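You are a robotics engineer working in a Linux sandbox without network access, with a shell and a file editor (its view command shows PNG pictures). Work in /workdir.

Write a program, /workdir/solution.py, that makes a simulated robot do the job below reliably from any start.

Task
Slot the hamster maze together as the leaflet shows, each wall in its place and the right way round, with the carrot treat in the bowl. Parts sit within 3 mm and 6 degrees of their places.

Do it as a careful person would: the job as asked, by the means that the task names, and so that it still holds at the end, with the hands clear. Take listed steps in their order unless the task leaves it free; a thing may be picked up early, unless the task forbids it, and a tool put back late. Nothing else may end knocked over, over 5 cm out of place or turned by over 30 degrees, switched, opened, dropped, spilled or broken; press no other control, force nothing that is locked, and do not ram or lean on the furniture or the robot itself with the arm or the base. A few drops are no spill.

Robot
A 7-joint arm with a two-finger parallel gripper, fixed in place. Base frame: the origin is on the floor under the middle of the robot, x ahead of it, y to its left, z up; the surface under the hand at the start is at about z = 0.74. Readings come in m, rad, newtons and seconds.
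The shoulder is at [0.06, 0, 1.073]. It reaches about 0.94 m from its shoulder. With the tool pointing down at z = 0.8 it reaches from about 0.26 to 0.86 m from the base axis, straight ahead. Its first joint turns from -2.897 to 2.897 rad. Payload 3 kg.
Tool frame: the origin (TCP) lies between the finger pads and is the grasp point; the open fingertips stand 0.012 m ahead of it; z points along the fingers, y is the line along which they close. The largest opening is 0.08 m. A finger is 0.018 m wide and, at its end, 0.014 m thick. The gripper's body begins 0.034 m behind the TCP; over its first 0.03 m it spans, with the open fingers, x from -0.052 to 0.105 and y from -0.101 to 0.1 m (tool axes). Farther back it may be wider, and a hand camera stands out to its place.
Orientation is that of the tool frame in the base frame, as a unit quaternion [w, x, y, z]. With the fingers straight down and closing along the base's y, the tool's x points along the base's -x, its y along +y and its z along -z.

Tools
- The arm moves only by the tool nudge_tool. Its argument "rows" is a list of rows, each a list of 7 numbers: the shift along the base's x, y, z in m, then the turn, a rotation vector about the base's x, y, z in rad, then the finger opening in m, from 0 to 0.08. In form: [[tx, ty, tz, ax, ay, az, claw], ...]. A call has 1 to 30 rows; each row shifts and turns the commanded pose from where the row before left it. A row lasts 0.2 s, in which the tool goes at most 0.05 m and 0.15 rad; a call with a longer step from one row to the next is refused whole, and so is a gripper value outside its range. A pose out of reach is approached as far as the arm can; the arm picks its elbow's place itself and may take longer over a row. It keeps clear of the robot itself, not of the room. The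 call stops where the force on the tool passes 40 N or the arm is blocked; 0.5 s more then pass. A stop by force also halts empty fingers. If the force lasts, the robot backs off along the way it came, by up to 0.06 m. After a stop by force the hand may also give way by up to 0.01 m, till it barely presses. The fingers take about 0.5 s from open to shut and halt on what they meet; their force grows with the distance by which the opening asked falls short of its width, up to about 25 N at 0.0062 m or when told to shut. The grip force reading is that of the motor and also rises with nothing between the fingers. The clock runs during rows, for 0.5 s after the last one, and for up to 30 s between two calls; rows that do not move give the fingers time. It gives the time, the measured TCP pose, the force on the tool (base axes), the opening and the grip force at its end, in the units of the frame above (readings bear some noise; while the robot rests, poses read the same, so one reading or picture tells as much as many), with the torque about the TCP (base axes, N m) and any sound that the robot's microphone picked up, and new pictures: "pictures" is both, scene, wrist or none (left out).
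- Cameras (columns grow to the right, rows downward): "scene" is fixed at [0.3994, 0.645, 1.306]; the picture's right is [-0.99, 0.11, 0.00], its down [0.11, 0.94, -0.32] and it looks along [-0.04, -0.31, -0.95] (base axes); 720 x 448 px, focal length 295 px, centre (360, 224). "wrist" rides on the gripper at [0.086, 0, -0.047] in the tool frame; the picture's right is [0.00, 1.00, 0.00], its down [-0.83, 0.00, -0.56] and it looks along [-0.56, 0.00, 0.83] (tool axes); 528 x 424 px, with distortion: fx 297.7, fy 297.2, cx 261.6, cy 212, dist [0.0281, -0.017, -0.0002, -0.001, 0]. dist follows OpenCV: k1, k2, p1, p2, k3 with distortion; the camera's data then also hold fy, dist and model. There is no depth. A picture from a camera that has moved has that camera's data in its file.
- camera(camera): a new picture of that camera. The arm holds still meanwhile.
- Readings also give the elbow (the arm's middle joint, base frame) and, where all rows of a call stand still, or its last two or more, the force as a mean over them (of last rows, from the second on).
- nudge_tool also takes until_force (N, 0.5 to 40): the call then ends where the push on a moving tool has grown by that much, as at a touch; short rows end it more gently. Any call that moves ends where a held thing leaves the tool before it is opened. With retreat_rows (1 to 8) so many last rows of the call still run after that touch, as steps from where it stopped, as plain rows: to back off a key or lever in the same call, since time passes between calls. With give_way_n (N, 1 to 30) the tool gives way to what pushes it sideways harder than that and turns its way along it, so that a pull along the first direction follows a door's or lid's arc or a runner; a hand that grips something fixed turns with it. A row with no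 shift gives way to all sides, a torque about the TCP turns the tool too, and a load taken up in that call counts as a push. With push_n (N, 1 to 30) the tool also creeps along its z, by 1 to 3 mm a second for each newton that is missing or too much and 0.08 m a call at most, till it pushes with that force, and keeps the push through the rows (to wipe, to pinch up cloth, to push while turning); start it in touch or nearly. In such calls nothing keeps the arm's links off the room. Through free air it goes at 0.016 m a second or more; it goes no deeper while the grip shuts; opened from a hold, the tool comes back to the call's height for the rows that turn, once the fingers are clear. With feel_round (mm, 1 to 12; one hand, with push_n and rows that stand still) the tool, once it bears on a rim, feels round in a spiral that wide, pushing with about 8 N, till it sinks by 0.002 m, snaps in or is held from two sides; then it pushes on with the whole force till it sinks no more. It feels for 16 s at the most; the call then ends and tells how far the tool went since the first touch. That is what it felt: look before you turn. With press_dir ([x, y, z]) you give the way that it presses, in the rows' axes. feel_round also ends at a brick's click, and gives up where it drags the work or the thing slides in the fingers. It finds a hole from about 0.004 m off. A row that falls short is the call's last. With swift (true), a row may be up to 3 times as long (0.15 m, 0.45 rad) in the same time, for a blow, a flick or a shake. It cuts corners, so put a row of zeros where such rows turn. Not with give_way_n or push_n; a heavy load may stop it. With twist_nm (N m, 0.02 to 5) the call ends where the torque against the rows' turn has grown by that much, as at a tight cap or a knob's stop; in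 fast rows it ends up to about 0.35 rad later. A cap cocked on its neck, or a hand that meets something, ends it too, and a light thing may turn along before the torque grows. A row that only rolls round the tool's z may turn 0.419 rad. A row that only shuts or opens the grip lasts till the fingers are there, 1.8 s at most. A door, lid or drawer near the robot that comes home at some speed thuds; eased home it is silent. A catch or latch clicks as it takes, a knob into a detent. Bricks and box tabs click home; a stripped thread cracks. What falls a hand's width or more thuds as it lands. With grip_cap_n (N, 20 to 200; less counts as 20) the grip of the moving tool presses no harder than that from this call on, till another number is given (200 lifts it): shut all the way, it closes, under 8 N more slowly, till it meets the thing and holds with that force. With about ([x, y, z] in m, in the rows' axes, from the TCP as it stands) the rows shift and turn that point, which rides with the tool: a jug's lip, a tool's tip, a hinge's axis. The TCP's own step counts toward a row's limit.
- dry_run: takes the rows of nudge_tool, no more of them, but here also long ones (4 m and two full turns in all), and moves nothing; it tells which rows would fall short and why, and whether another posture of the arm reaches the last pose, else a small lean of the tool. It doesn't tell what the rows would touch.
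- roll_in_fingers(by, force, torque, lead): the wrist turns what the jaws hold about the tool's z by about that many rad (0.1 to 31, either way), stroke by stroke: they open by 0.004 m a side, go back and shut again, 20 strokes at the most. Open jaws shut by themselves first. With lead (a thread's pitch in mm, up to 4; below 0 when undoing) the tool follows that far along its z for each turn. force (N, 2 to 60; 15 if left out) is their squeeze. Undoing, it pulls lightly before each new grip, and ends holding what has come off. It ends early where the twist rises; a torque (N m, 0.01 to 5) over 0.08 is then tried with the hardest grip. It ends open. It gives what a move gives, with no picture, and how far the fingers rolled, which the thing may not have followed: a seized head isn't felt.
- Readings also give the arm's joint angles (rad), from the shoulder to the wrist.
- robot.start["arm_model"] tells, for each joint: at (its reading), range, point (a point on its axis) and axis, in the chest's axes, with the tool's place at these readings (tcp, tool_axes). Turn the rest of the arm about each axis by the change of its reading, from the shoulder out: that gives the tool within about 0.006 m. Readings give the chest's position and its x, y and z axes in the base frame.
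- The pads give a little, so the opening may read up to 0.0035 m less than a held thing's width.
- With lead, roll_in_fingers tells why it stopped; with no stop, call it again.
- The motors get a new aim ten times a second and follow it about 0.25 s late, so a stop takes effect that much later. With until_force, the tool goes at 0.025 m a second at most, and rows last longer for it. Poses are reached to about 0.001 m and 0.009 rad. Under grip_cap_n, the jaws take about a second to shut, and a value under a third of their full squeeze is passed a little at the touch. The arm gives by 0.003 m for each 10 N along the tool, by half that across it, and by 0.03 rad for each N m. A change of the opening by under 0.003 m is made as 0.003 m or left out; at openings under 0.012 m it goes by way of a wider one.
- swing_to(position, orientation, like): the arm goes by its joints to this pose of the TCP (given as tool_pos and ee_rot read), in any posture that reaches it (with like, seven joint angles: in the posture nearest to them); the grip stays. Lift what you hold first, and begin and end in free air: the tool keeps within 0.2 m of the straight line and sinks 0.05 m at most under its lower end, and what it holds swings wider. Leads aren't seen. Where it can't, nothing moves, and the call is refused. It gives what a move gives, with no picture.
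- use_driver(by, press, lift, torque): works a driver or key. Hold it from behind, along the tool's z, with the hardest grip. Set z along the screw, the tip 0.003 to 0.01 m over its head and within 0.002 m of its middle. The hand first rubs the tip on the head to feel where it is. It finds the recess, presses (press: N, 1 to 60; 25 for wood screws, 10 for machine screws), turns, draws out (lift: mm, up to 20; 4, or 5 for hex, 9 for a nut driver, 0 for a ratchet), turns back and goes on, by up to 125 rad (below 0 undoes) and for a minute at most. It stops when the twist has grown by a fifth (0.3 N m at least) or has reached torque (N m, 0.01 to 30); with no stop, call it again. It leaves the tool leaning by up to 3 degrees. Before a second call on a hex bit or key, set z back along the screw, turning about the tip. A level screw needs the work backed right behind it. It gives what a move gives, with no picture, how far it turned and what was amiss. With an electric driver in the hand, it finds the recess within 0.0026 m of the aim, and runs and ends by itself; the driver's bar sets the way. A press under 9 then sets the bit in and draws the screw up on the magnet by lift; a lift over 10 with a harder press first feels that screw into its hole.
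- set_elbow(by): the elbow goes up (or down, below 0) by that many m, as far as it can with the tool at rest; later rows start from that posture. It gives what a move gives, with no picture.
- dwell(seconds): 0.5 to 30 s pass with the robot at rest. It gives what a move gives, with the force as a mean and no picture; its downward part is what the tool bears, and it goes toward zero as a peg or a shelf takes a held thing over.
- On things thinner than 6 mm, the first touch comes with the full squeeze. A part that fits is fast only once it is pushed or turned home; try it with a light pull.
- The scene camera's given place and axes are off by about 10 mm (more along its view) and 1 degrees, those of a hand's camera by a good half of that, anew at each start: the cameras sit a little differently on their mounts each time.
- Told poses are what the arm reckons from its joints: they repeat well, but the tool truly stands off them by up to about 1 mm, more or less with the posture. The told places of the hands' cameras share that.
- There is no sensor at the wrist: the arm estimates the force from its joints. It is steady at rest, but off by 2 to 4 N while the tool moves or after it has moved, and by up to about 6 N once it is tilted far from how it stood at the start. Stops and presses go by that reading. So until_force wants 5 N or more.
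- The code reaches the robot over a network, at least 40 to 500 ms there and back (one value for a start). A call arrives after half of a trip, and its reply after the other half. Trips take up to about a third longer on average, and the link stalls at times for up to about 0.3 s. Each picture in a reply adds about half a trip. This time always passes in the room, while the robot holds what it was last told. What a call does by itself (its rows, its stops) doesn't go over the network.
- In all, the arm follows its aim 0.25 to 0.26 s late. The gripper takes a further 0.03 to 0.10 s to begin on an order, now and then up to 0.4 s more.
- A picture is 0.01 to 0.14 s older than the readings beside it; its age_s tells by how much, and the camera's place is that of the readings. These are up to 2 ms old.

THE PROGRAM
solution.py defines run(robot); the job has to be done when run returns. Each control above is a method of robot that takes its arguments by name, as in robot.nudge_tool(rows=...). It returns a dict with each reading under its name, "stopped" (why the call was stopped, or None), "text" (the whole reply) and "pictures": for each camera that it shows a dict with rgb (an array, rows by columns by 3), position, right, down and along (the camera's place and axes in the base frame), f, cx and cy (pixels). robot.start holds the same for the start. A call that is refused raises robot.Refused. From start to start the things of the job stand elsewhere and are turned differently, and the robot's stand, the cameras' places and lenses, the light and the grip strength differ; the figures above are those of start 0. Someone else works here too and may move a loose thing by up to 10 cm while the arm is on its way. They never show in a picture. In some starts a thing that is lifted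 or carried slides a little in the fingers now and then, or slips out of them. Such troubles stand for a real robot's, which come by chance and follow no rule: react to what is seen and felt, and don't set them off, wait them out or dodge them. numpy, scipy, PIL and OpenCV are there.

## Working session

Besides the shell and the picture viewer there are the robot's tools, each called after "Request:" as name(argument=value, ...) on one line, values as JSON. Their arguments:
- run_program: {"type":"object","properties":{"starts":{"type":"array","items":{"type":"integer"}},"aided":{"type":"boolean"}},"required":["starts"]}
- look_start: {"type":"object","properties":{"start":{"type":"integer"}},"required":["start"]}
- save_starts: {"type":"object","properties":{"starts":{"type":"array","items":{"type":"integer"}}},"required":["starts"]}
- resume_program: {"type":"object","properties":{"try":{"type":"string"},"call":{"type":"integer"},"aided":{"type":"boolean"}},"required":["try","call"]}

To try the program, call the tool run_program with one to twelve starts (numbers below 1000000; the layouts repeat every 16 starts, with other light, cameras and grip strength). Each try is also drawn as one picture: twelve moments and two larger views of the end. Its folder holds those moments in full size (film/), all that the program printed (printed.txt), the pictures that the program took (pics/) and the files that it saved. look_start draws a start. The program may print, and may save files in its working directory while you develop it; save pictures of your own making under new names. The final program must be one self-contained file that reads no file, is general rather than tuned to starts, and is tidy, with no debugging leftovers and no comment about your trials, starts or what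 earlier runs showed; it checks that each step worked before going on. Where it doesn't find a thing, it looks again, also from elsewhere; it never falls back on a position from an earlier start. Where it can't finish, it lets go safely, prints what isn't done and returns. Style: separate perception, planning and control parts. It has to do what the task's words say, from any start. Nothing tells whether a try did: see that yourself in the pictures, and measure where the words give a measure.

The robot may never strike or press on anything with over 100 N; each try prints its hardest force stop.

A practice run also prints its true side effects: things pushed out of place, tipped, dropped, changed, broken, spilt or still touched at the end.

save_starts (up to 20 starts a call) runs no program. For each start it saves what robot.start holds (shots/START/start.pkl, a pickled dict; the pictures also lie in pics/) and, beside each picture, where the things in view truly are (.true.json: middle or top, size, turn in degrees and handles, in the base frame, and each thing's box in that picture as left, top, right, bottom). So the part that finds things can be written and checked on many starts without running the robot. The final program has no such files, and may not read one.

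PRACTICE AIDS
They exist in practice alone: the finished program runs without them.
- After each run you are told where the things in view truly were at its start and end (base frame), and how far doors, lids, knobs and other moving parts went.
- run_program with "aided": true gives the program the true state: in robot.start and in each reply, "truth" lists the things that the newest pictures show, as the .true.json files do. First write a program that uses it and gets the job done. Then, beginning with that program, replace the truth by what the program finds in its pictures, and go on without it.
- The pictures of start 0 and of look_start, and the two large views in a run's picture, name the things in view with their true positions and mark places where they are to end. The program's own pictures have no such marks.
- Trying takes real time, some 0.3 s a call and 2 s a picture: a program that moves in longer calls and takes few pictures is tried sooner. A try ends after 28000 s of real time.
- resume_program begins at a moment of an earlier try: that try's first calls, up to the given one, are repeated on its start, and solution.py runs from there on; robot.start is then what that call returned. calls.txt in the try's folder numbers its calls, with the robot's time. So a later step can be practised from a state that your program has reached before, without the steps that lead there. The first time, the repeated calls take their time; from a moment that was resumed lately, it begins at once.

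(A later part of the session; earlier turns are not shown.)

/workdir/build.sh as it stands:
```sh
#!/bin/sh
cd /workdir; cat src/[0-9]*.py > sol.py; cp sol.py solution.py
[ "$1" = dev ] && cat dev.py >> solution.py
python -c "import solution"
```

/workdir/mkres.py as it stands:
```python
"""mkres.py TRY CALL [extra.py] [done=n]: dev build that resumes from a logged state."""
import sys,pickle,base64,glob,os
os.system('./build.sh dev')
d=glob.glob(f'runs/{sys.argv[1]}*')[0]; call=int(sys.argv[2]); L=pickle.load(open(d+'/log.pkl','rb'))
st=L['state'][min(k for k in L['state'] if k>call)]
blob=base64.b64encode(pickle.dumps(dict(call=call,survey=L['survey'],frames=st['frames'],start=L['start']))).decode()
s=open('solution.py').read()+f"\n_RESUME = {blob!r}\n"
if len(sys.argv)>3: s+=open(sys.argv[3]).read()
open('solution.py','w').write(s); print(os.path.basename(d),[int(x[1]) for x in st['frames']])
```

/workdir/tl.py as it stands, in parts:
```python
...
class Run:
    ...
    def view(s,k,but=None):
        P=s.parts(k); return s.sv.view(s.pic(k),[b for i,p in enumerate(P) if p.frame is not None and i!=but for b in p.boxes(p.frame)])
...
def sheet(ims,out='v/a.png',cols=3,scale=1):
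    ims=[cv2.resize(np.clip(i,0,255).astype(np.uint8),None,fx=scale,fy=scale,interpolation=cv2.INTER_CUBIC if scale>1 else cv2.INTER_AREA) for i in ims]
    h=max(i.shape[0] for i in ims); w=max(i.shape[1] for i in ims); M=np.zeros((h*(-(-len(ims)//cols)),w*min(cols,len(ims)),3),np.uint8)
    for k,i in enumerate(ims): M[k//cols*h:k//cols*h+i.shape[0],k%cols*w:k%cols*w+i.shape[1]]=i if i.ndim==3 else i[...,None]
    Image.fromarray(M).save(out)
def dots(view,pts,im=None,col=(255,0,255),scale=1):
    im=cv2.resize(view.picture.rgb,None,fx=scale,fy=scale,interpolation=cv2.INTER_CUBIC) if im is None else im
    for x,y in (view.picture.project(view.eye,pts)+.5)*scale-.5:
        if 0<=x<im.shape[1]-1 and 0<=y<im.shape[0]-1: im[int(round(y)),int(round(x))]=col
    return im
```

```bash
cd /workdir
for i in 1 2 3 4 5 6 7 8; do echo "--- $i"; grep -n -E "^==|TROUBLE|left the|heard" runs/010_start$i/printed.txt | cut -c1-170 | awk '/==/{printf "%s ", $0; next}{print "\n   " $0}' | sed 's/[0-9]*:== //g; s/ wall//g; s/(call /(/g'; echo; done
```

```text
--- 1
bowl (16) carrot (38) blue long (59) brown long (111) green long (138) yellow long (156) white cross (183) red cross (202) brown cross (221) brown cross (240) pink cross (259) red post (278) 
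   437:TROUBLE red post the red post does not go into its place
green post (357) 
   543:TROUBLE green post the green post does not go into its place

   545:   #432 nudge t549 at[-114.9 -119.3  170.3] off[-0.6  0.2  0.3] [-0.  -0.  -0.1] F[0.8 0.1 0.2] gap 30.4 q3 0.67  heard: thud, thud

--- 2
bowl (16) 
   18:TROUBLE bowl the fingers met something at the bowl
carrot (29) blue long (52) brown long (70) green long (88) yellow long (111) white cross (182) red cross (198) brown cross (214) brown cross (233) pink cross (249) red post (268) green post (335) 
   515:   #409 nudge t574 at[-124.2 -107.6  137.5] off[ 0.3 -0.3 -0. ] [ 0.  -0.1 -0.1] F[ 1.5 -0.1  0.8] gap 24.1 q3 -1.49  heard: thud, thud

--- 3
bowl (16) carrot (38) blue long (59) brown long (78) green long (96) yellow long (114) white cross (129) red cross (148) brown cross (167) brown cross (186) 
   219:   #194 nudge t312 at[217.6  16.  147.4] off[97.6  5.9 -8.4] [ 0.  -0.3  0.1] F[-0.1  3.4 -0.4] gap 0.0 q3 -0.60 row 5: the held thing left the tool; the

   220:TROUBLE brown cross the arm was stopped on its way (stopped in row 5: the held thing left the tool; the commanded pose is now the measured one)
pink cross (200) red post (219) green post (293) 
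--- 4
bowl (16) carrot (83) blue long (104) brown long (122) green long (137) yellow long (152) white cross (170) red cross (189) brown cross (205) brown cross (224) 
   275:   #232 nudge t331 at[362.8 -44.4 146.8] off[242.8   4.7  -9.7] [ 0.  -0.2  0.1] F[-2.9  1.2  0.5] gap 0.0 q3 0.01 row 5: the held thing left the tool; the

   276:TROUBLE brown cross the arm was stopped on its way (stopped in row 5: the held thing left the tool; the commanded pose is now the measured one)
pink cross (238) 
   288:   #246 nudge t352 at[275.4 -34.  140.8] off[215.4   6.  -15. ] [0.1 0.  0. ] F[-1.7  1.4  0.3] gap 0.0 q3 -0.12 row 4: the held thing left the tool; the

   289:TROUBLE pink cross the arm was stopped on its way (stopped in row 4: the held thing left the tool; the commanded pose is now the measured one)
red post (252) green post (312) 
--- 5
bowl (16) 
   142:TROUBLE bowl the bowl does not go into its place
carrot (117) blue long (140) brown long (160) 
   202:   #168 nudge t245 at[-251.    68.3  155.9] off[-251.8  -32.7   58.9] [-0.3  0.1  0.1] F[-2.3 -0.6 -0.2] gap 0.0 q3 0.18 row 6: the held thing left the tool; the

   203:TROUBLE brown long the arm was stopped on its way (stopped in row 6: the held thing left the tool; the commanded pose is now the measured one)
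green long (174) 
   213:TROUBLE green long the green long is not in the fingers
yellow long (184) white cross (204) red cross (223) brown cross (242) brown cross (261) pink cross (280) red post (299) 
   459:TROUBLE red post the red post does not go into its place
green post (378) 
--- 6
bowl (16) carrot (47) blue long (68) brown long (83) green long (103) yellow long (129) white cross (156) red cross (175) brown cross (194) brown cross (213) pink cross (232) red post (250) green post (303) 
--- 7
bowl (16) carrot (85) blue long (106) brown long (133) green long (148) yellow long (175) white cross (193) red cross (211) brown cross (230) brown cross (249) pink cross (268) red post (287) green post (333) 
   463:   #372 nudge t458 at[-124.9 -109.4  136. ] off[ 0.3 -0.6 -0.5] [-0. -0. -0.] F[-0.3 -0.6  0.4] gap 24.0 q3 -0.20  heard: thud

--- 8
bowl (16) carrot (38) blue long (61) brown long (79) green long (97) yellow long (144) white cross (162) red cross (181) brown cross (200) brown cross (219) pink cross (235) red post (251) green post (301) 
```

```bash
cd /workdir && for i in 1 2 3 4 5 6 7 8; do echo "--- $i"; awk '/^==/{p=$2" "$3; n=0} /measure/{n++; if(n==2) print p, $0}' runs/010_start$i/printed.txt | cut -c1-100 | sed 's/  */ /g' | awk '{printf "%s; ", $0} END{print ""}' | sed 's/ measure//g; s/slid //g; s/pic[0-9]* //g'; done; sed -n 10,24p runs/010_start2/printed.txt | cut -c1-200; sed -n 12,50p runs/010_start5/printed.txt | cut -c1-170
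```

```text
--- 1
bowl (call 0.65 [ 1.1 -0. -0.8] [ 0. -0.3 -0. ]; carrot (call 0.84 [-1.2 -0.5 0.6] [ 0. 5.1 -0. ]; blue long 0.94 [-0.3 0. 0.2] [0. 0. 0.]; brown long 0.98 [0. 0. 0.] [0. 0. 0.]; green long 0.96 [-0.1 0. 0.1] [0. 0. 0.]; yellow long 0.96 [0. 0. 0.2] [0. 0.1 0. ]; white cross 1.00 [-0.2 0. -0. ] [ 0. -0.2 0. ]; red cross 0.98 [0.1 0. 0.1] [0. 0.1 0. ]; brown cross 0.98 [0.8 0. 0.1] [0. 0.4 0. ]; brown cross 0.99 [0. 0. 0.] [0. 0. 0.]; pink cross 1.00 [-0.2 0. 0. ] [ 0. -0.1 0. ]; red post 0.77 [ 2.1 0.1 -0.1] [-0.1 0.5 -0. ]; green post 0.76 [ 2.7 -0.1 -0.2] [ 0. 1.7 -0. ]; 
--- 2
carrot (call 0.74 [-1.9 -0.1 1. ] [0. 4. 0.]; blue long 0.93 [0. 0. 0.] [0. 0. 0.]; brown long 0.97 [0. 0. 0.] [0. 0. 0.]; green long 0.95 [ 0.2 0. -0. ] [0. 0.1 0. ]; yellow long 0.97 [ 0.2 0. -0. ] [0. 0.1 0. ]; white cross 1.00 [0. 0. 0.] [0. 0. 0.]; red cross 0.96 [-0.1 0. 0. ] [ 0. -0.1 0. ]; brown cross 0.99 [0. 0. 0.] [0. 0. 0.]; brown cross 0.98 [0. 0. 0.] [0. 0. 0.]; pink cross 0.99 [0.2 0. 0. ] [0. 0.1 0. ]; red post 0.75 [ 1. -0.2 -0.2] [0.1 0.4 0. ]; green post 0.76 [0.5 0.1 1.2] [0. 0.4 0. ]; 
--- 3
bowl (call 0.43 [-1.6 0.1 0.5] [ 0. -1.1 0. ]; carrot (call 0.63 [-1.5 0. 1.6] [-0. -0.5 0. ]; blue long 0.92 [0.7 0. 0.2] [0. 0.3 0. ]; brown long 0.95 [ 0.2 0. -0. ] [0. 0.1 0. ]; green long 0.94 [0.2 0. 0. ] [0. 0.1 0. ]; yellow long 0.97 [0.2 0. 0. ] [0. 0.1 0. ]; white cross 0.99 [0. 0. 0.] [0. 0. 0.]; red cross 0.97 [0.2 0. 0. ] [0. 0.1 0. ]; brown cross 0.98 [0. 0. 0.] [0. 0. 0.]; brown cross TROUBLE brown cross wall the arm was stopped on its way (stopped in row 5: the held thin; pink cross 0.99 [ 0.1 0. -0. ] [0. 0. 0.]; red post 0.62 [ 1.1 -0.2 -0.5] [ 0. 0.7 -0. ]; green post 0.65 [ 1.3 0.1 -1.4] [ 0. 1.4 -0. ]; 
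--- 4
bowl (call 0.71 [ 0.5 0. -0.1] [-0.2 0.5 -0. ]; carrot (call 0.89 [-0.7 -0.2 0.9] [-0. -4.9 -0. ]; blue long 0.97 [-0.1 0. 0.1] [0. 0. 0.]; brown long 0.98 [0. 0. 0.] [0. 0. 0.]; green long 0.99 [0. 0. 0.] [0. 0. 0.]; yellow long 0.99 [0. 0. 0.] [0. 0. 0.]; white cross 1.00 [0. 0. 0.] [0. 0. 0.]; red cross 0.99 [0.2 0. 0.1] [0. 0.1 0. ]; brown cross 1.00 [0. 0. 0.] [0. 0. 0.]; brown cross TROUBLE brown cross wall the arm was stopped on its way (stopped in row 5: the held thin; pink cross TROUBLE pink cross wall the arm was stopped on its way (stopped in row 4: the held thing ; red post 0.78 [ 2.9 -0.3 -1.2] [0.1 1.5 0. ]; green post 0.77 [ 2.2 -0.2 -0.4] [0.2 0.7 0. ]; 
--- 5
bowl (call 0.50 [-0.6 0.3 0.4] [ 0.1 -0.2 -0. ]; carrot (call 0.79 [-2.5 0.2 1.2] [-0. 0.6 0. ]; blue long 0.96 [0.2 0. 0.1] [0. 0.1 0. ]; brown long TROUBLE brown long wall the arm was stopped on its way (stopped in row 6: the held thing ; yellow long 0.98 [0. 0. 0.] [0. 0. 0.]; white cross 1.00 [0.1 0. 0. ] [0. 0.1 0. ]; red cross 1.00 [0.2 0. 0.1] [0. 0.1 0. ]; brown cross 1.00 [0. 0. 0.] [0. 0. 0.]; brown cross 0.99 [0.3 0. 0. ] [0. 0.1 0. ]; pink cross 1.00 [0. 0. 0.] [0. 0. 0.]; red post 0.82 [ 1. -0.1 -0.4] [-0. 0.1 -0. ]; green post 0.74 [ 0.9 -0.2 -1. ] [-0. -0. 0.]; 
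--- 6
bowl (call 0.60 [ 0.6 0.3 -0.1] [0.2 0.3 0. ]; carrot (call 0.78 [-1.8 0.2 0.8] [-0. 1.3 0. ]; blue long 0.98 [-0.1 0. -0.2] [ 0. -0.1 0. ]; brown long 0.97 [0. 0. 0.] [0. 0. 0.]; green long 0.97 [0.4 0. 0.1] [0. 0.2 0. ]; yellow long 0.99 [0. 0. 0.] [0. 0. 0.]; white cross 1.00 [0. 0. 0.] [0. 0. 0.]; red cross 0.99 [ 0.4 0. -0. ] [0. 0.1 0. ]; brown cross 1.00 [-0.1 0. 0. ] [0. 0. 0.]; brown cross 1.00 [0. 0. 0.] [0. 0. 0.]; pink cross 1.00 [0.2 0. 0. ] [0. 0.1 0. ]; red post 0.73 [ 3. -0.4 -1.8] [0.4 0.7 0. ]; green post 0.76 [ 2. -0.2 -0.3] [0.2 0.8 0. ]; 
--- 7
bowl (call 0.89 [ 1.2 -0.3 -0.7] [ 0.1 -0.1 -0. ]; carrot (call 0.84 [-2.6 0.1 1.6] [ 0. -2.3 -0. ]; blue long 0.97 [0.7 0. 0.4] [0. 0.4 0. ]; brown long 0.97 [0. 0. 0.] [0. 0. 0.]; green long 0.94 [0.1 0. 0.1] [0. 0.1 0. ]; yellow long 0.98 [-0.2 0. 0. ] [ 0. -0.1 0. ]; white cross 1.00 [0. 0. 0.] [0. 0. 0.]; red cross 0.99 [-0.2 0. 0.1] [0. 0. 0.]; brown cross 0.99 [0. 0. 0.] [0. 0. 0.]; brown cross 0.99 [0. 0. 0.] [0. 0. 0.]; pink cross 1.00 [0. 0. 0.1] [0. 0.1 0. ]; red post 0.78 [ 1.8 -0.3 -0.9] [ 0.1 1.3 -0. ]; green post 0.79 [ 2.3 0. -0.3] [-0. 1. 0.]; 
--- 8
bowl (call 0.67 [ 0.6 0. -0.5] [-0. -0.4 -0. ]; carrot (call 0.79 [-2.7 0.2 2.2] [0. 4.3 0. ]; blue long 0.95 [0. 0. 0.] [0. 0. 0.]; brown long 0.97 [0. 0. 0.] [0. 0. 0.]; green long 0.96 [0. 0. 0.] [0. 0. 0.]; yellow long 0.98 [0. 0. 0.] [0. 0. 0.]; white cross 0.99 [0. 0. 0.] [0. 0. 0.]; red cross 0.95 [-0.5 0. 0. ] [ 0. -0.2 0. ]; brown cross 0.97 [ 0.4 0. -0.1] [0. 0.1 0. ]; brown cross 0.99 [0. 0. 0.] [0. 0. 0.]; pink cross 0.99 [ 0.1 0. -0. ] [0. 0. 0.]; red post 0.82 [ 1.4 -0.2 -0.7] [-0. 1. -0.]; green post 0.80 [0.9 0. 0.3] [-0. 0.8 0. ]; 
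rack [('blue', [-302.8, -39.0], 0), ('brown', [-302.7, 61.0], 0), ('green', [-302.7, 11.0], 0), ('yellow', [-302.7, 111.0], 0), ('red', [-360.0, -109.0], 0), ('green', [-300.0, -109.0], 0)]
   #15 nudge t33 at[-331.2 -134.5  195.4] off[-1.2  0.6 -0.9] [-0.3  0.  -0.2] F[1.4 0.2 0.4] gap 79.9 q3 0.65 
== bowl (call 16)
   #17 nudge t35 at[-221.5 -159.9  207.5] off[-1.5  0.5 -0.9] [-0.   0.3  0.1] F[ 1.9 -0.6  1.3] gap 79.9 q3 0.41 
   #19 nudge t40 at[-179.1 -266.3  154.4] off[-41.6 104.3  53.5] [ -4.2  -3.1 -34.5] F[ 0.6 -0.1  0.6] gap 79.9 q3 -1.13  out of reach, approached as far as the arm can: row 7 (row 7: the arm would me
 take c[-155.5 -195.3  -11.4] tilt 0 hold [-1.5  1.5 28.4] lean -15 TRUE c[-155.1 -194.6  -11.9] yaw -50 tilt 0 z[-25.   2.]
   #21 nudge t48 at[-199.1  -89.6   92. ] off[-42.1 104.3  53.5] [  1.   -7.2 -33.9] F[ 1.5 -0.6  2.6] gap 50.0 q3 -1.80 
   #23 nudge t50 at[-199.1  -89.4   72.1] off[-42.1 104.5  68.6] [  0.8  -7.1 -33.9] F[3.3 0.2 2.7] gap 50.0 q3 -1.86 row 4: TOUCHs was asked; the commanded p
TROUBLE bowl the fingers met something at the bowl
   #24 nudge t51 at[-199.1  -89.3   72.4] off[0.  0.1 0.3] [ 0.4 -0.1 -0.2] F[3.6 1.  2.1] gap 59.8 q3 -1.86 
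   #25 nudge t52 at[-199.4  -89.6  169.8] off[-0.4 -0.2 -0.2] [ 0.4 -0.3 -0. ] F[ 2.1 -0.9  1.2] gap 59.8 q3 -1.54 
   #26 nudge t55 at[-199.3 -139.2  218.8] off[ 0.1 -0.4 -0.4] [ 0.4 -0.3 -0.4] F[1.1 0.1 1.4] gap 79.9 q3 -1.12 
   #28 nudge t59 at[-150.5  -89.6  218.8] off[-0.3  0.1 -0.4] [ 0.2  0.3 -0.5] F[ 1.6 -0.2  0.5] gap 79.9 q3 -1.29 
== carrot (call 29)
   #30 nudge t64 at[ 170.1 -160.9  208.1] off[ 0.1 -0.5 -0.4] [ 0.3 -0.1 -0.3] F[ 2.4 -1.2  1. ] gap 79.9 q3 -1.41 
== bowl (call 16)
   #17 nudge t35 at[-219.5 -161.4  207.6] off[ 0.5 -1.1 -0.8] [-0.2 -0.1 -0.1] F[-1.5  0.1 -1. ] gap 79.9 q3 -0.27 
   #19 nudge t39 at[-239.2 -196.2   99.8] off[ 0.9 -1.  -1.1] [-0.1  0.1  0.1] F[-1.8 -1.1  0.1] gap 79.9 q3 -0.20 
 take c[-234.8 -195.2   -7.2] tilt 20 hold [ 0.   0.  26.5] lean -0 TRUE c[-235.3 -195.3   -8.3] yaw 81 tilt 21 z[-27.  12.]
   #21 nudge t46 at[-234.1 -200.3   38.7] off[ 0.5 -0.6 -1.3] [-0.2 -0.2  0.2] F[-1.3 -0.1  0.2] gap 50.0 q3 -0.32 
   #23 nudge t48 at[-233.7 -200.8    3.9] off[ 0.8 -1.1 -1.1] [-0.2 -0.2  0.2] F[-1.9  0.4 -0.1] gap 50.0 q3 -0.29 
   #24 nudge t50 at[-233.7 -200.9    3.9] off[ 0.9 -1.2 -1.1] [-0.2 -0.2  0.2] F[-1.6  0.2 -0.1] gap 32.8 q3 -0.29 
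  pic12 measure 0.68 slid [0. 0. 0.] [0. 0. 0.]
   #27 nudge t52 at[-234.  -200.8   19.1] off[ 0.6 -1.1 -0.9] [-0.4 -0.1  0.1] F[-1.4 -0.1 -0.4] gap 32.8 q3 -0.30 
   #28 nudge t56 at[ 90.9 -50.8  49.1] off[ 0.2 -1.1 -1.9] [-0.1 -0.   0.2] F[-1.3  0.3 -0.4] gap 32.8 q3 -0.16 
  pic13 measure 0.50 slid [-0.6  0.3  0.4] [ 0.1 -0.2 -0. ]
  sight c[ 89.9 -50.2  36.6] r[0.1 0.  0.1] TRUE c[ 89.1 -49.9  35.7] yaw 117 tilt 1 z[23. 50.]
   #30 nudge t58 at[ 91.6 -49.7  30.7] off[ 0.8 -1.3 -1.2] [-0.   0.   0.4] F[-1.1 -1.  -0.1] gap 32.8 q3 -0.15 
  pic14 measure 0.66 slid [0.3 0.2 0.2] [0.1 0.6 0. ]
  sight c[ 91.1 -49.4  18. ] r[-0.5 -0.6  0.1] TRUE c[ 89.8 -47.8  17.7] yaw 117 tilt 1 z[ 4. 31.]
   #32 nudge t60 at[ 90.  -48.8  30.3] off[ 0.2 -0.7 -1.1] [-0.1  0.2  0. ] F[-1.3 -0.7 -0.4] gap 32.8 q3 -0.14 
  pic15 measure 0.62 slid [ 0.3  0.  -0. ] [0.4 0.  0. ]
  sight c[ 89.6 -48.5  17.9] r[ 0.4  0.3 -0.2] TRUE c[ 88.4 -47.8  16.7] yaw 116 tilt 1 z[ 3. 31.]
   #34 nudge t62 at[ 90.6 -49.3  29.2] off[ 0.5 -0.8 -1.8] [ 0.1 -0.1 -0.2] F[-1.6  0.1 -0.4] gap 32.8 q3 -0.15 
   #35 nudge t63 at[ 90.7 -49.4  24.9] off[ 0.5 -0.9 14. ] [ 0.1 -0.1 -0.2] F[-1.8 -0.1  0.8] gap 32.8 q3 -0.14 row 5: TOUCHs was asked; the commanded p
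  pic16 measure 0.61 slid [ 0.3 -0.1  0. ] [0.5 0.2 0. ]
  sight c[ 90.5 -49.1  12.5] r[ 0.2 -0.4 -0.2] TRUE c[ 89.1 -48.5  11.7] yaw 116 tilt 1 z[-2. 26.]
   #37 nudge t68 at[ 91.3 -49.5  17.6] off[ 0.6 -0.1 -7.3] [-0.  -0.1  0. ] F[-1.3 -2.3  3.5] gap 32.0 q3 -0.14 
  pic17 measure 0.27 slid [ 0.3 -0.1  0. ] [0.5 0.2 0. ]
  sight c[ 91.1 -49.1   5.1] r[ 0.2 -0.5 -0.3] TRUE c[ 89.8 -47.8   1.7] yaw 119 tilt 0 z[-12.  15.]
   #39 nudge t70 at[ 90.6 -49.5  30.1] off[-0.7 -0.  -1.8] [ 0.   0.1 -0. ] F[-0.4 -0.  -1.4] gap 32.0 q3 -0.14 
  pic18 measure 0.27 slid [ 0.3 -0.1  0. ] [0.5 0.2 0. ]
  sight c[ 90.5 -49.1  17.7] r[ 0.2 -0.4 -0.2] TRUE c[ 89.1 -48.5  13.7] yaw 119 tilt 0 z[ 1. 28.]
   #41 nudge t71 at[ 90.1 -49.3  30. ] off[-0.9  0.  -1.7] [-0.2 -0.   0.3] F[-0.7 -0.4 -1. ] gap 32.0 q3 -0.14 
  pic19 measure 0.25 slid [ 0.3 -0.1  0. ] [0.5 0.2 0. ]
  sight c[ 89.9 -49.   17.7] r[-0.2 -0.2  0.3] TRUE c[ 88.4 -47.8  13.7] yaw 120 tilt 1 z[ 0. 28.]
   #43 nudge t73 at[ 90.1 -49.3  30.1] off[-0.9  0.1 -1.4] [-0.2  0.3  0.2] F[-0.8 -0.5 -1.4] gap 32.0 q3 -0.14 
   #44 nudge t75 at[ 90.6 -49.8  24.4] off[-0.4 -0.4 13.4] [-0.2  0.3  0.2] F[-1.8 -0.6 -0.6] gap 32.0 q3 -0.13 row 6: TOUCHs was asked; the commanded p
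  pic20 measure 0.29 slid [ 0.3 -0.1  0. ] [0.5 0.2 0. ]
  sight c[ 90.3 -49.4  11.8] r[-0.   0.3 -0.2] TRUE c[ 89.1 -48.5   7.7] yaw 119 tilt 1 z[-6. 22.]
   #46 nudge t79 at[ 90.6 -48.9  17.6] off[-0.   0.9 -6.8] [ 0.1 -0.1  0. ] F[-1.9 -2.6  4.4] gap 32.4 q3 -0.13 
  pic21 measure 0.26 slid [ 0.3 -0.1  0. ] [0.5 0.2 0. ]
  sight c[ 90.5 -49.1   5.2] r[ 0.1  0.2 -0.2] TRUE c[ 88.4 -47.8   1.7] yaw 119 tilt 1 z[-12.  15.]
   #48 nudge t81 at[ 90.4 -49.3  30. ] off[-0.2 -0.4 -2. ] [-0.1  0.1 -0. ] F[-0.7 -1.6 -0.4] gap 32.4 q3 -0.13 
```

```bash
cd /workdir && grep -A22 "== red post" runs/010_start8/printed.txt | cut -c1-160; python - <<'E'
from tl import *
R=Run('010_start8')
ks=[k for k,e in enumerate(R.log) if e['held'] and e['held'][0]=='red post']
print(ks)
ims=[]
for k in ks[:2]+ks[2:6]:
    v=R.view(k,11); ims.append(v.picture.rgb[100:424,140:390])
sheet(ims,cols=3,scale=2)
E
```

```text
== red post (call 251)
 take c[-300.  -109.    44.5] tilt 0 hold [  0.   0. 107.] lean -0 TRUE c[-299.6 -110.1   43.4] yaw 0 tilt 0 z[-16. 105.]
   #252 nudge t419 at[-299.7 -108.   126. ] off[0.3 1.  0. ] [ 0.3 -0.3 -0.2] F[-0.1  1.1  0.6] gap 32.1 q3 0.17 
   #254 nudge t422 at[-299.8 -108.2   91.6] off[0.2 0.8 0.6] [ 0.3 -0.3 -0.2] F[0.5 0.9 1.2] gap 32.1 q3 0.11 
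   #255 nudge t423 at[-299.8 -108.3   91.6] off[0.2 0.7 0.6] [ 0.3 -0.3 -0.2] F[0.6 1.  1.4] gap 15.0 q3 0.11 
  pic102 measure 0.67 slid [0. 0. 0.] [0. 0. 0.]
   #258 nudge t426 at[-300.  -108.8  106. ] off[-0.   0.2  0. ] [ 0.3 -0.3 -0.2] F[ 1.   1.1 -1.1] gap 15.0 q3 0.12 
   #259 nudge t431 at[  90.6 -106.2  131.8] off[ 0.3  1.5 -0.2] [-0.1 -0.3 -0.4] F[-1.6 -0.4 -0.1] gap 15.0 q3 -0.21 
  pic103 measure 0.82 slid [ 1.4 -0.2 -0.7] [-0.  1. -0.]
  sight c[  90.8 -107.4   86.2] r[-0.9 -0.4 -0.3] TRUE c[  90.8 -108.3   84.4] yaw -45 tilt 1 z[ 24. 146.]
   #261 nudge t433 at[  89.7 -108.6  110.5] off[-0.1  1.5  0.1] [ 0.1 -0.2 -0.2] F[-0.3  0.4  1.1] gap 15.0 q3 -0.19 
  pic104 measure 0.84 slid [ 1.9 -0.2 -1.8] [-0.1  1.2 -0. ]
  sight c[  90. -109.   66.] r[-0.1 -0.1  0.1] TRUE c[  90.1 -109.    63.4] yaw -45 tilt 0 z[  3. 124.]
   #263 nudge t437 at[  89.9 -108.2   95.6] off[0.1 1.9 5.3] [ 0.1 -0.2 -0.2] F[-0.4  1.7  1.9] gap 15.0 q3 -0.18 row 12: TOUCHs was asked; the commanded 
  pic105 measure 0.75 slid [ 3.5 -0.2 -2.2] [-0.1  2.  -0. ]
  sight c[  90.1 -109.1   51.3] r[-0.8 -0.3  0.1] TRUE c[  90.1 -109.    48.4] yaw -44 tilt 0 z[-12. 109.]
   #265 nudge t439 at[  89.9 -108.9  110.8] off[ 0.  -0.7 -0.5] [-0.  0.  0.] F[ 0.4 -0.1 -0.9] gap 15.0 q3 -0.18 
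  pic106 measure 0.92 slid [ 4.6 -0.1 -2.6] [-0.1  2.3 -0. ]
  sight c[  90.3 -111.    67.2] r[-1.1 -0.3  0.2] TRUE c[  90.8 -109.7   63.4] yaw -44 tilt 0 z[  3. 124.]
   #267 nudge t441 at[  90.3 -108.   108.2] off[ 0.5 -1.  -0.4] [ 0.1 -0.4  0.2] F[-0.8  0.9 -0.1] gap 15.0 q3 -0.18 
  pic107 measure 0.81 slid [ 6.4 -0.  -3. ] [-0.2  3.1 -0. ]
  sight c[  90.8 -109.8   64.5] r[-0.8 -0.5  0.2] TRUE c[  90.1 -107.6   60.4] yaw -44 tilt 1 z[  0. 122.]
   #269 nudge t443 at[  89.6 -107.4  108.3] off[ 0.4 -0.6 -0.4] [-0.  -0.1 -0.2] F[0.8 0.6 0.3] gap 15.0 q3 -0.17 
[102, 103, 104, 105, 106, 107, 108, 109, 110, 111, 112, 113, 114, 115, 116, 117, 118, 119, 120]
```

View /workdir/v/a.png

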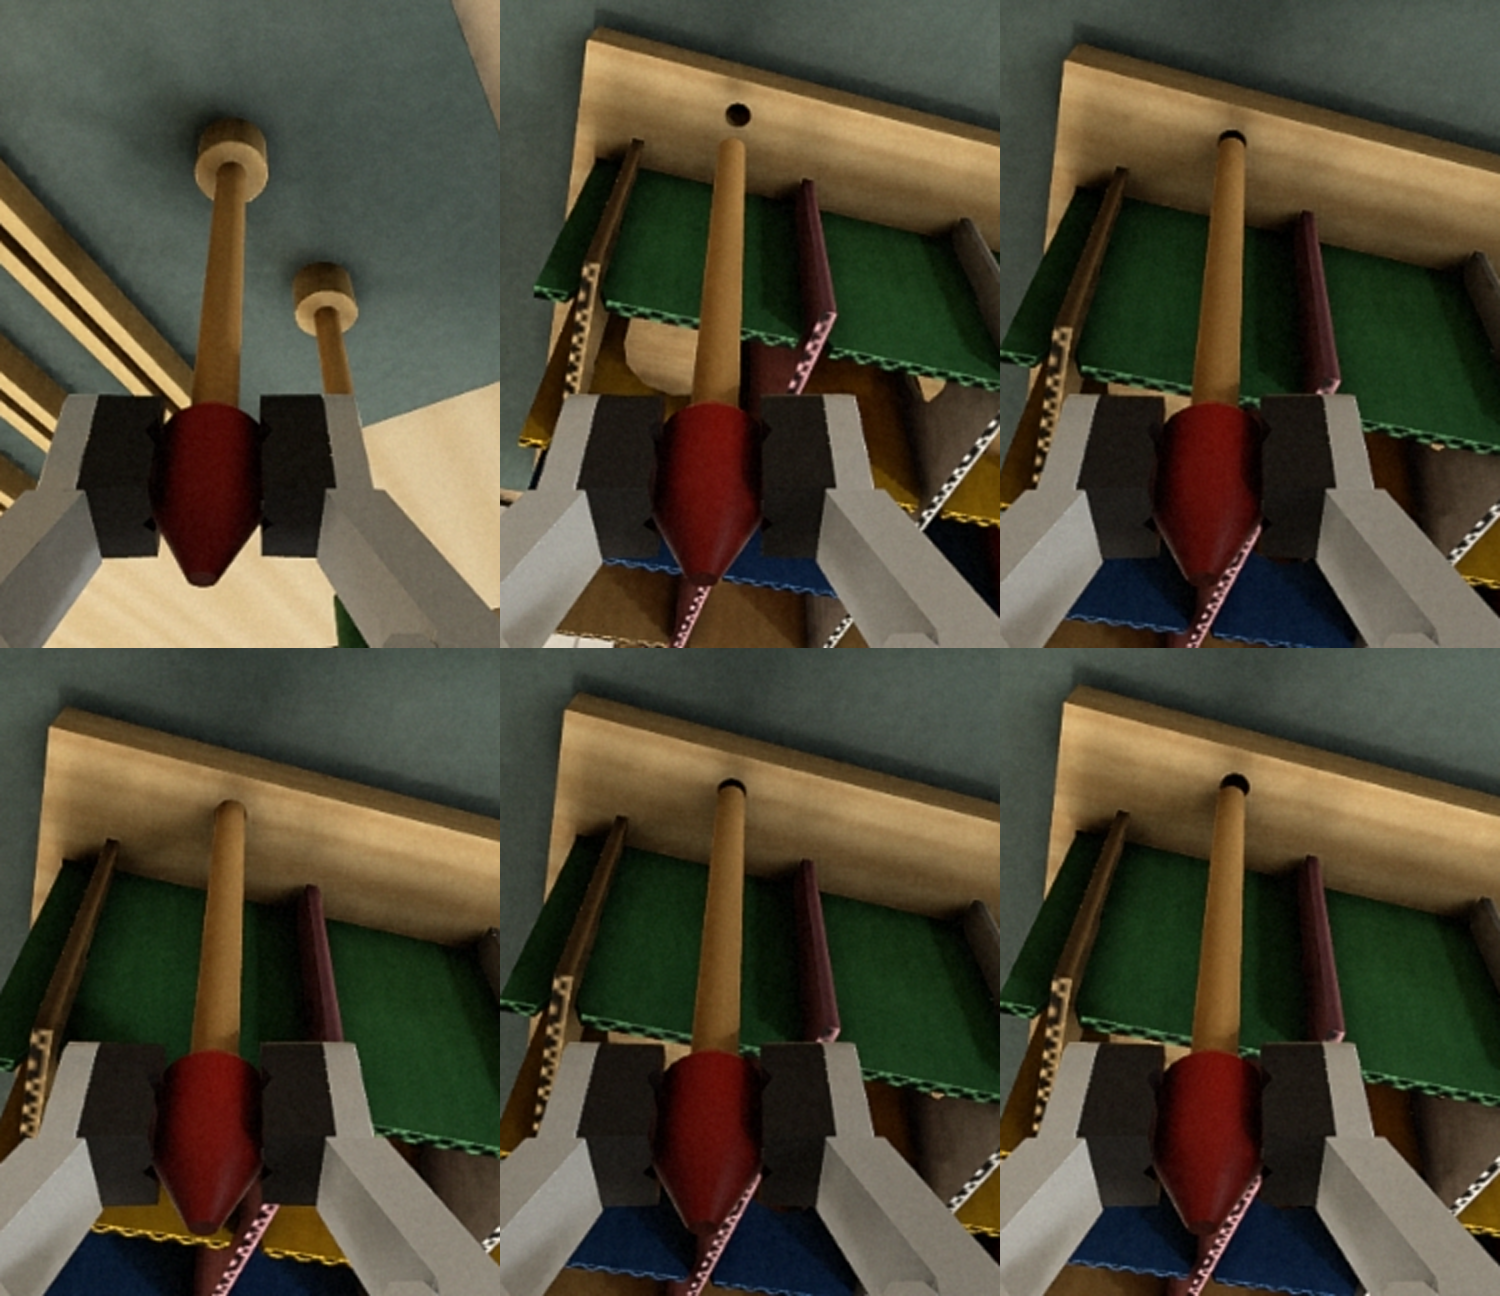

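```bash
cd /workdir && ls -la . src runs && wc -l src/*
```

```text
src/50_plan,60_arm written; xsetup.py = experiment helpers. run 008 (start 15): all 4 long walls + white cross wall went in with vision alignment, low force
groove lateral tolerance ~+-.7mm (rests on top otherwise), x +-2..3; no friction fit; walls pivot in fingers at ~.2Nm; jam = one end on floor top (pressing doesn't help, shift toward low end). Long walls lean up to 2deg after release, cross wall chamfers cope. Vertical stiffness ~2N/mm. joint stick-slip +-.7mm/.25deg so alignment loop limit-cycles
dry_run reply text: 'every row is in reach' / 'would fall short: ...'
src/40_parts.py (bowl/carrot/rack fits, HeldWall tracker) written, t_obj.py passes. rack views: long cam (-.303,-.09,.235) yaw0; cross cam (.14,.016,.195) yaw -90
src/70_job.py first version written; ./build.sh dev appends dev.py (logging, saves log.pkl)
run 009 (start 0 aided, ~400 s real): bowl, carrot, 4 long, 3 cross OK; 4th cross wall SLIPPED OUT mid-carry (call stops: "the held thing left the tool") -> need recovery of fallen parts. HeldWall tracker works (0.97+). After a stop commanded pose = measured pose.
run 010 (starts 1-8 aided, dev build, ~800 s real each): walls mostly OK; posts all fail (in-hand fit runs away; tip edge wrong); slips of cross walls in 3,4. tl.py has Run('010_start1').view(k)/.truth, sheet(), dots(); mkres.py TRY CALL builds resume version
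.:
total 220
drwxr-xr-x  8 agent agent  4096 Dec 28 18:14 .
drwxr-xr-x 22 root  root   4096 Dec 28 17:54 ..
-rwxr-xr-x  1 agent agent   145 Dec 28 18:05 build.sh
-rw-r--r--  1 agent agent  4863 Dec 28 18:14 dev.py
-rw-r--r--  1 agent agent  1516 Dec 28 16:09 geo.py
-rw-r--r--  1 agent agent   620 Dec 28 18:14 mkres.py
-rw-r--r--  1 agent agent   528 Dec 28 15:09 mont.py
drwxr-xr-x  2 agent agent  4096 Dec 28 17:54 pics
drwxr-xr-x 19 agent agent  4096 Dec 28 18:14 runs
drwxr-xr-x 32 agent agent  4096 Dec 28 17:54 shots
-rw-r--r--  1 agent agent 58407 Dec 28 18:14 sol.py
-rw-r--r--  1 agent agent 63270 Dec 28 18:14 solution.py
drwxr-xr-x  2 agent agent  4096 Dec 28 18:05 src
drwxr-xr-x  3 agent agent  4096 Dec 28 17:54 start0
-rw-r--r--  1 agent agent   465 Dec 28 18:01 t_lay.py
-rw-r--r--  1 agent agent  1352 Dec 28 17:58 t_obj.py
-rw-r--r--  1 agent agent  1324 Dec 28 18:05 t_plan.py
-rw-r--r--  1 agent agent   556 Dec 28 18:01 t_reach.py
-rw-r--r--  1 agent agent  1106 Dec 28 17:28 t_surv.py
-rw-r--r--  1 agent agent  2317 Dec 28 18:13 tl.py
drwxr-xr-x  2 agent agent  4096 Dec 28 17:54 v
-rw-r--r--  1 agent agent  2023 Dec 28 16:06 xlib.py
-rw-r--r--  1 agent agent  1898 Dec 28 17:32 xsetup.py

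runs:
total 76
drwxr-xr-x 19 agent agent 4096 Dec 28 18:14 .
drwxr-xr-x  8 agent agent 4096 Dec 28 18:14 ..
drwxr-xr-x  3 agent agent 4096 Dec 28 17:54 002_start7
drwxr-xr-x  2 agent agent 4096 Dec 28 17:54 003_start2
drwxr-xr-x  2 agent agent 4096 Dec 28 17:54 004_start2
drwxr-xr-x  2 agent agent 4096 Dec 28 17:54 005_start13
drwxr-xr-x  2 agent agent 4096 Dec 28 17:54 007_start18
drwxr-xr-x  2 agent agent 4096 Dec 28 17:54 007_start3
drwxr-xr-x  2 agent agent 4096 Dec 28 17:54 007_start4
drwxr-xr-x  2 agent agent 4096 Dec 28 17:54 008_start15
drwxr-xr-x  4 agent agent 4096 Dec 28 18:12 009_start0
drwxr-xr-x  4 agent agent 4096 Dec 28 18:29 010_start1
drwxr-xr-x  4 agent agent 4096 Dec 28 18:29 010_start2
drwxr-xr-x  4 agent agent 4096 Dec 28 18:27 010_start3
drwxr-xr-x  4 agent agent 4096 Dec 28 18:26 010_start4
drwxr-xr-x  4 agent agent 4096 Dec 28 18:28 010_start5
drwxr-xr-x  4 agent agent 4096 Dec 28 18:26 010_start6
drwxr-xr-x  4 agent agent 4096 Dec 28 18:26 010_start7
drwxr-xr-x  4 agent agent 4096 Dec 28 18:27 010_start8

src:
total 80
drwxr-xr-x 2 agent agent  4096 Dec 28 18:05 .
drwxr-xr-x 8 agent agent  4096 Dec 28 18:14 ..
-rw-r--r-- 1 agent agent  2627 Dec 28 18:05 10_base.py
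-rw-r--r-- 1 agent agent  5983 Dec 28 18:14 20_kit.py
-rw-r--r-- 1 agent agent 13770 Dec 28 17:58 30_see.py
-rw-r--r-- 1 agent agent 12978 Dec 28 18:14 40_parts.py
-rw-r--r-- 1 agent agent  9938 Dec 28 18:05 50_plan.py
-rw-r--r-- 1 agent agent  3134 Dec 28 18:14 60_arm.py
-rw-r--r-- 1 agent agent  9977 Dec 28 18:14 70_job.py
   87 src/10_base.py
  149 src/20_kit.py
  279 src/30_see.py
  258 src/40_parts.py
  205 src/50_plan.py
   74 src/60_arm.py
  217 src/70_job.py
 1269 total
```

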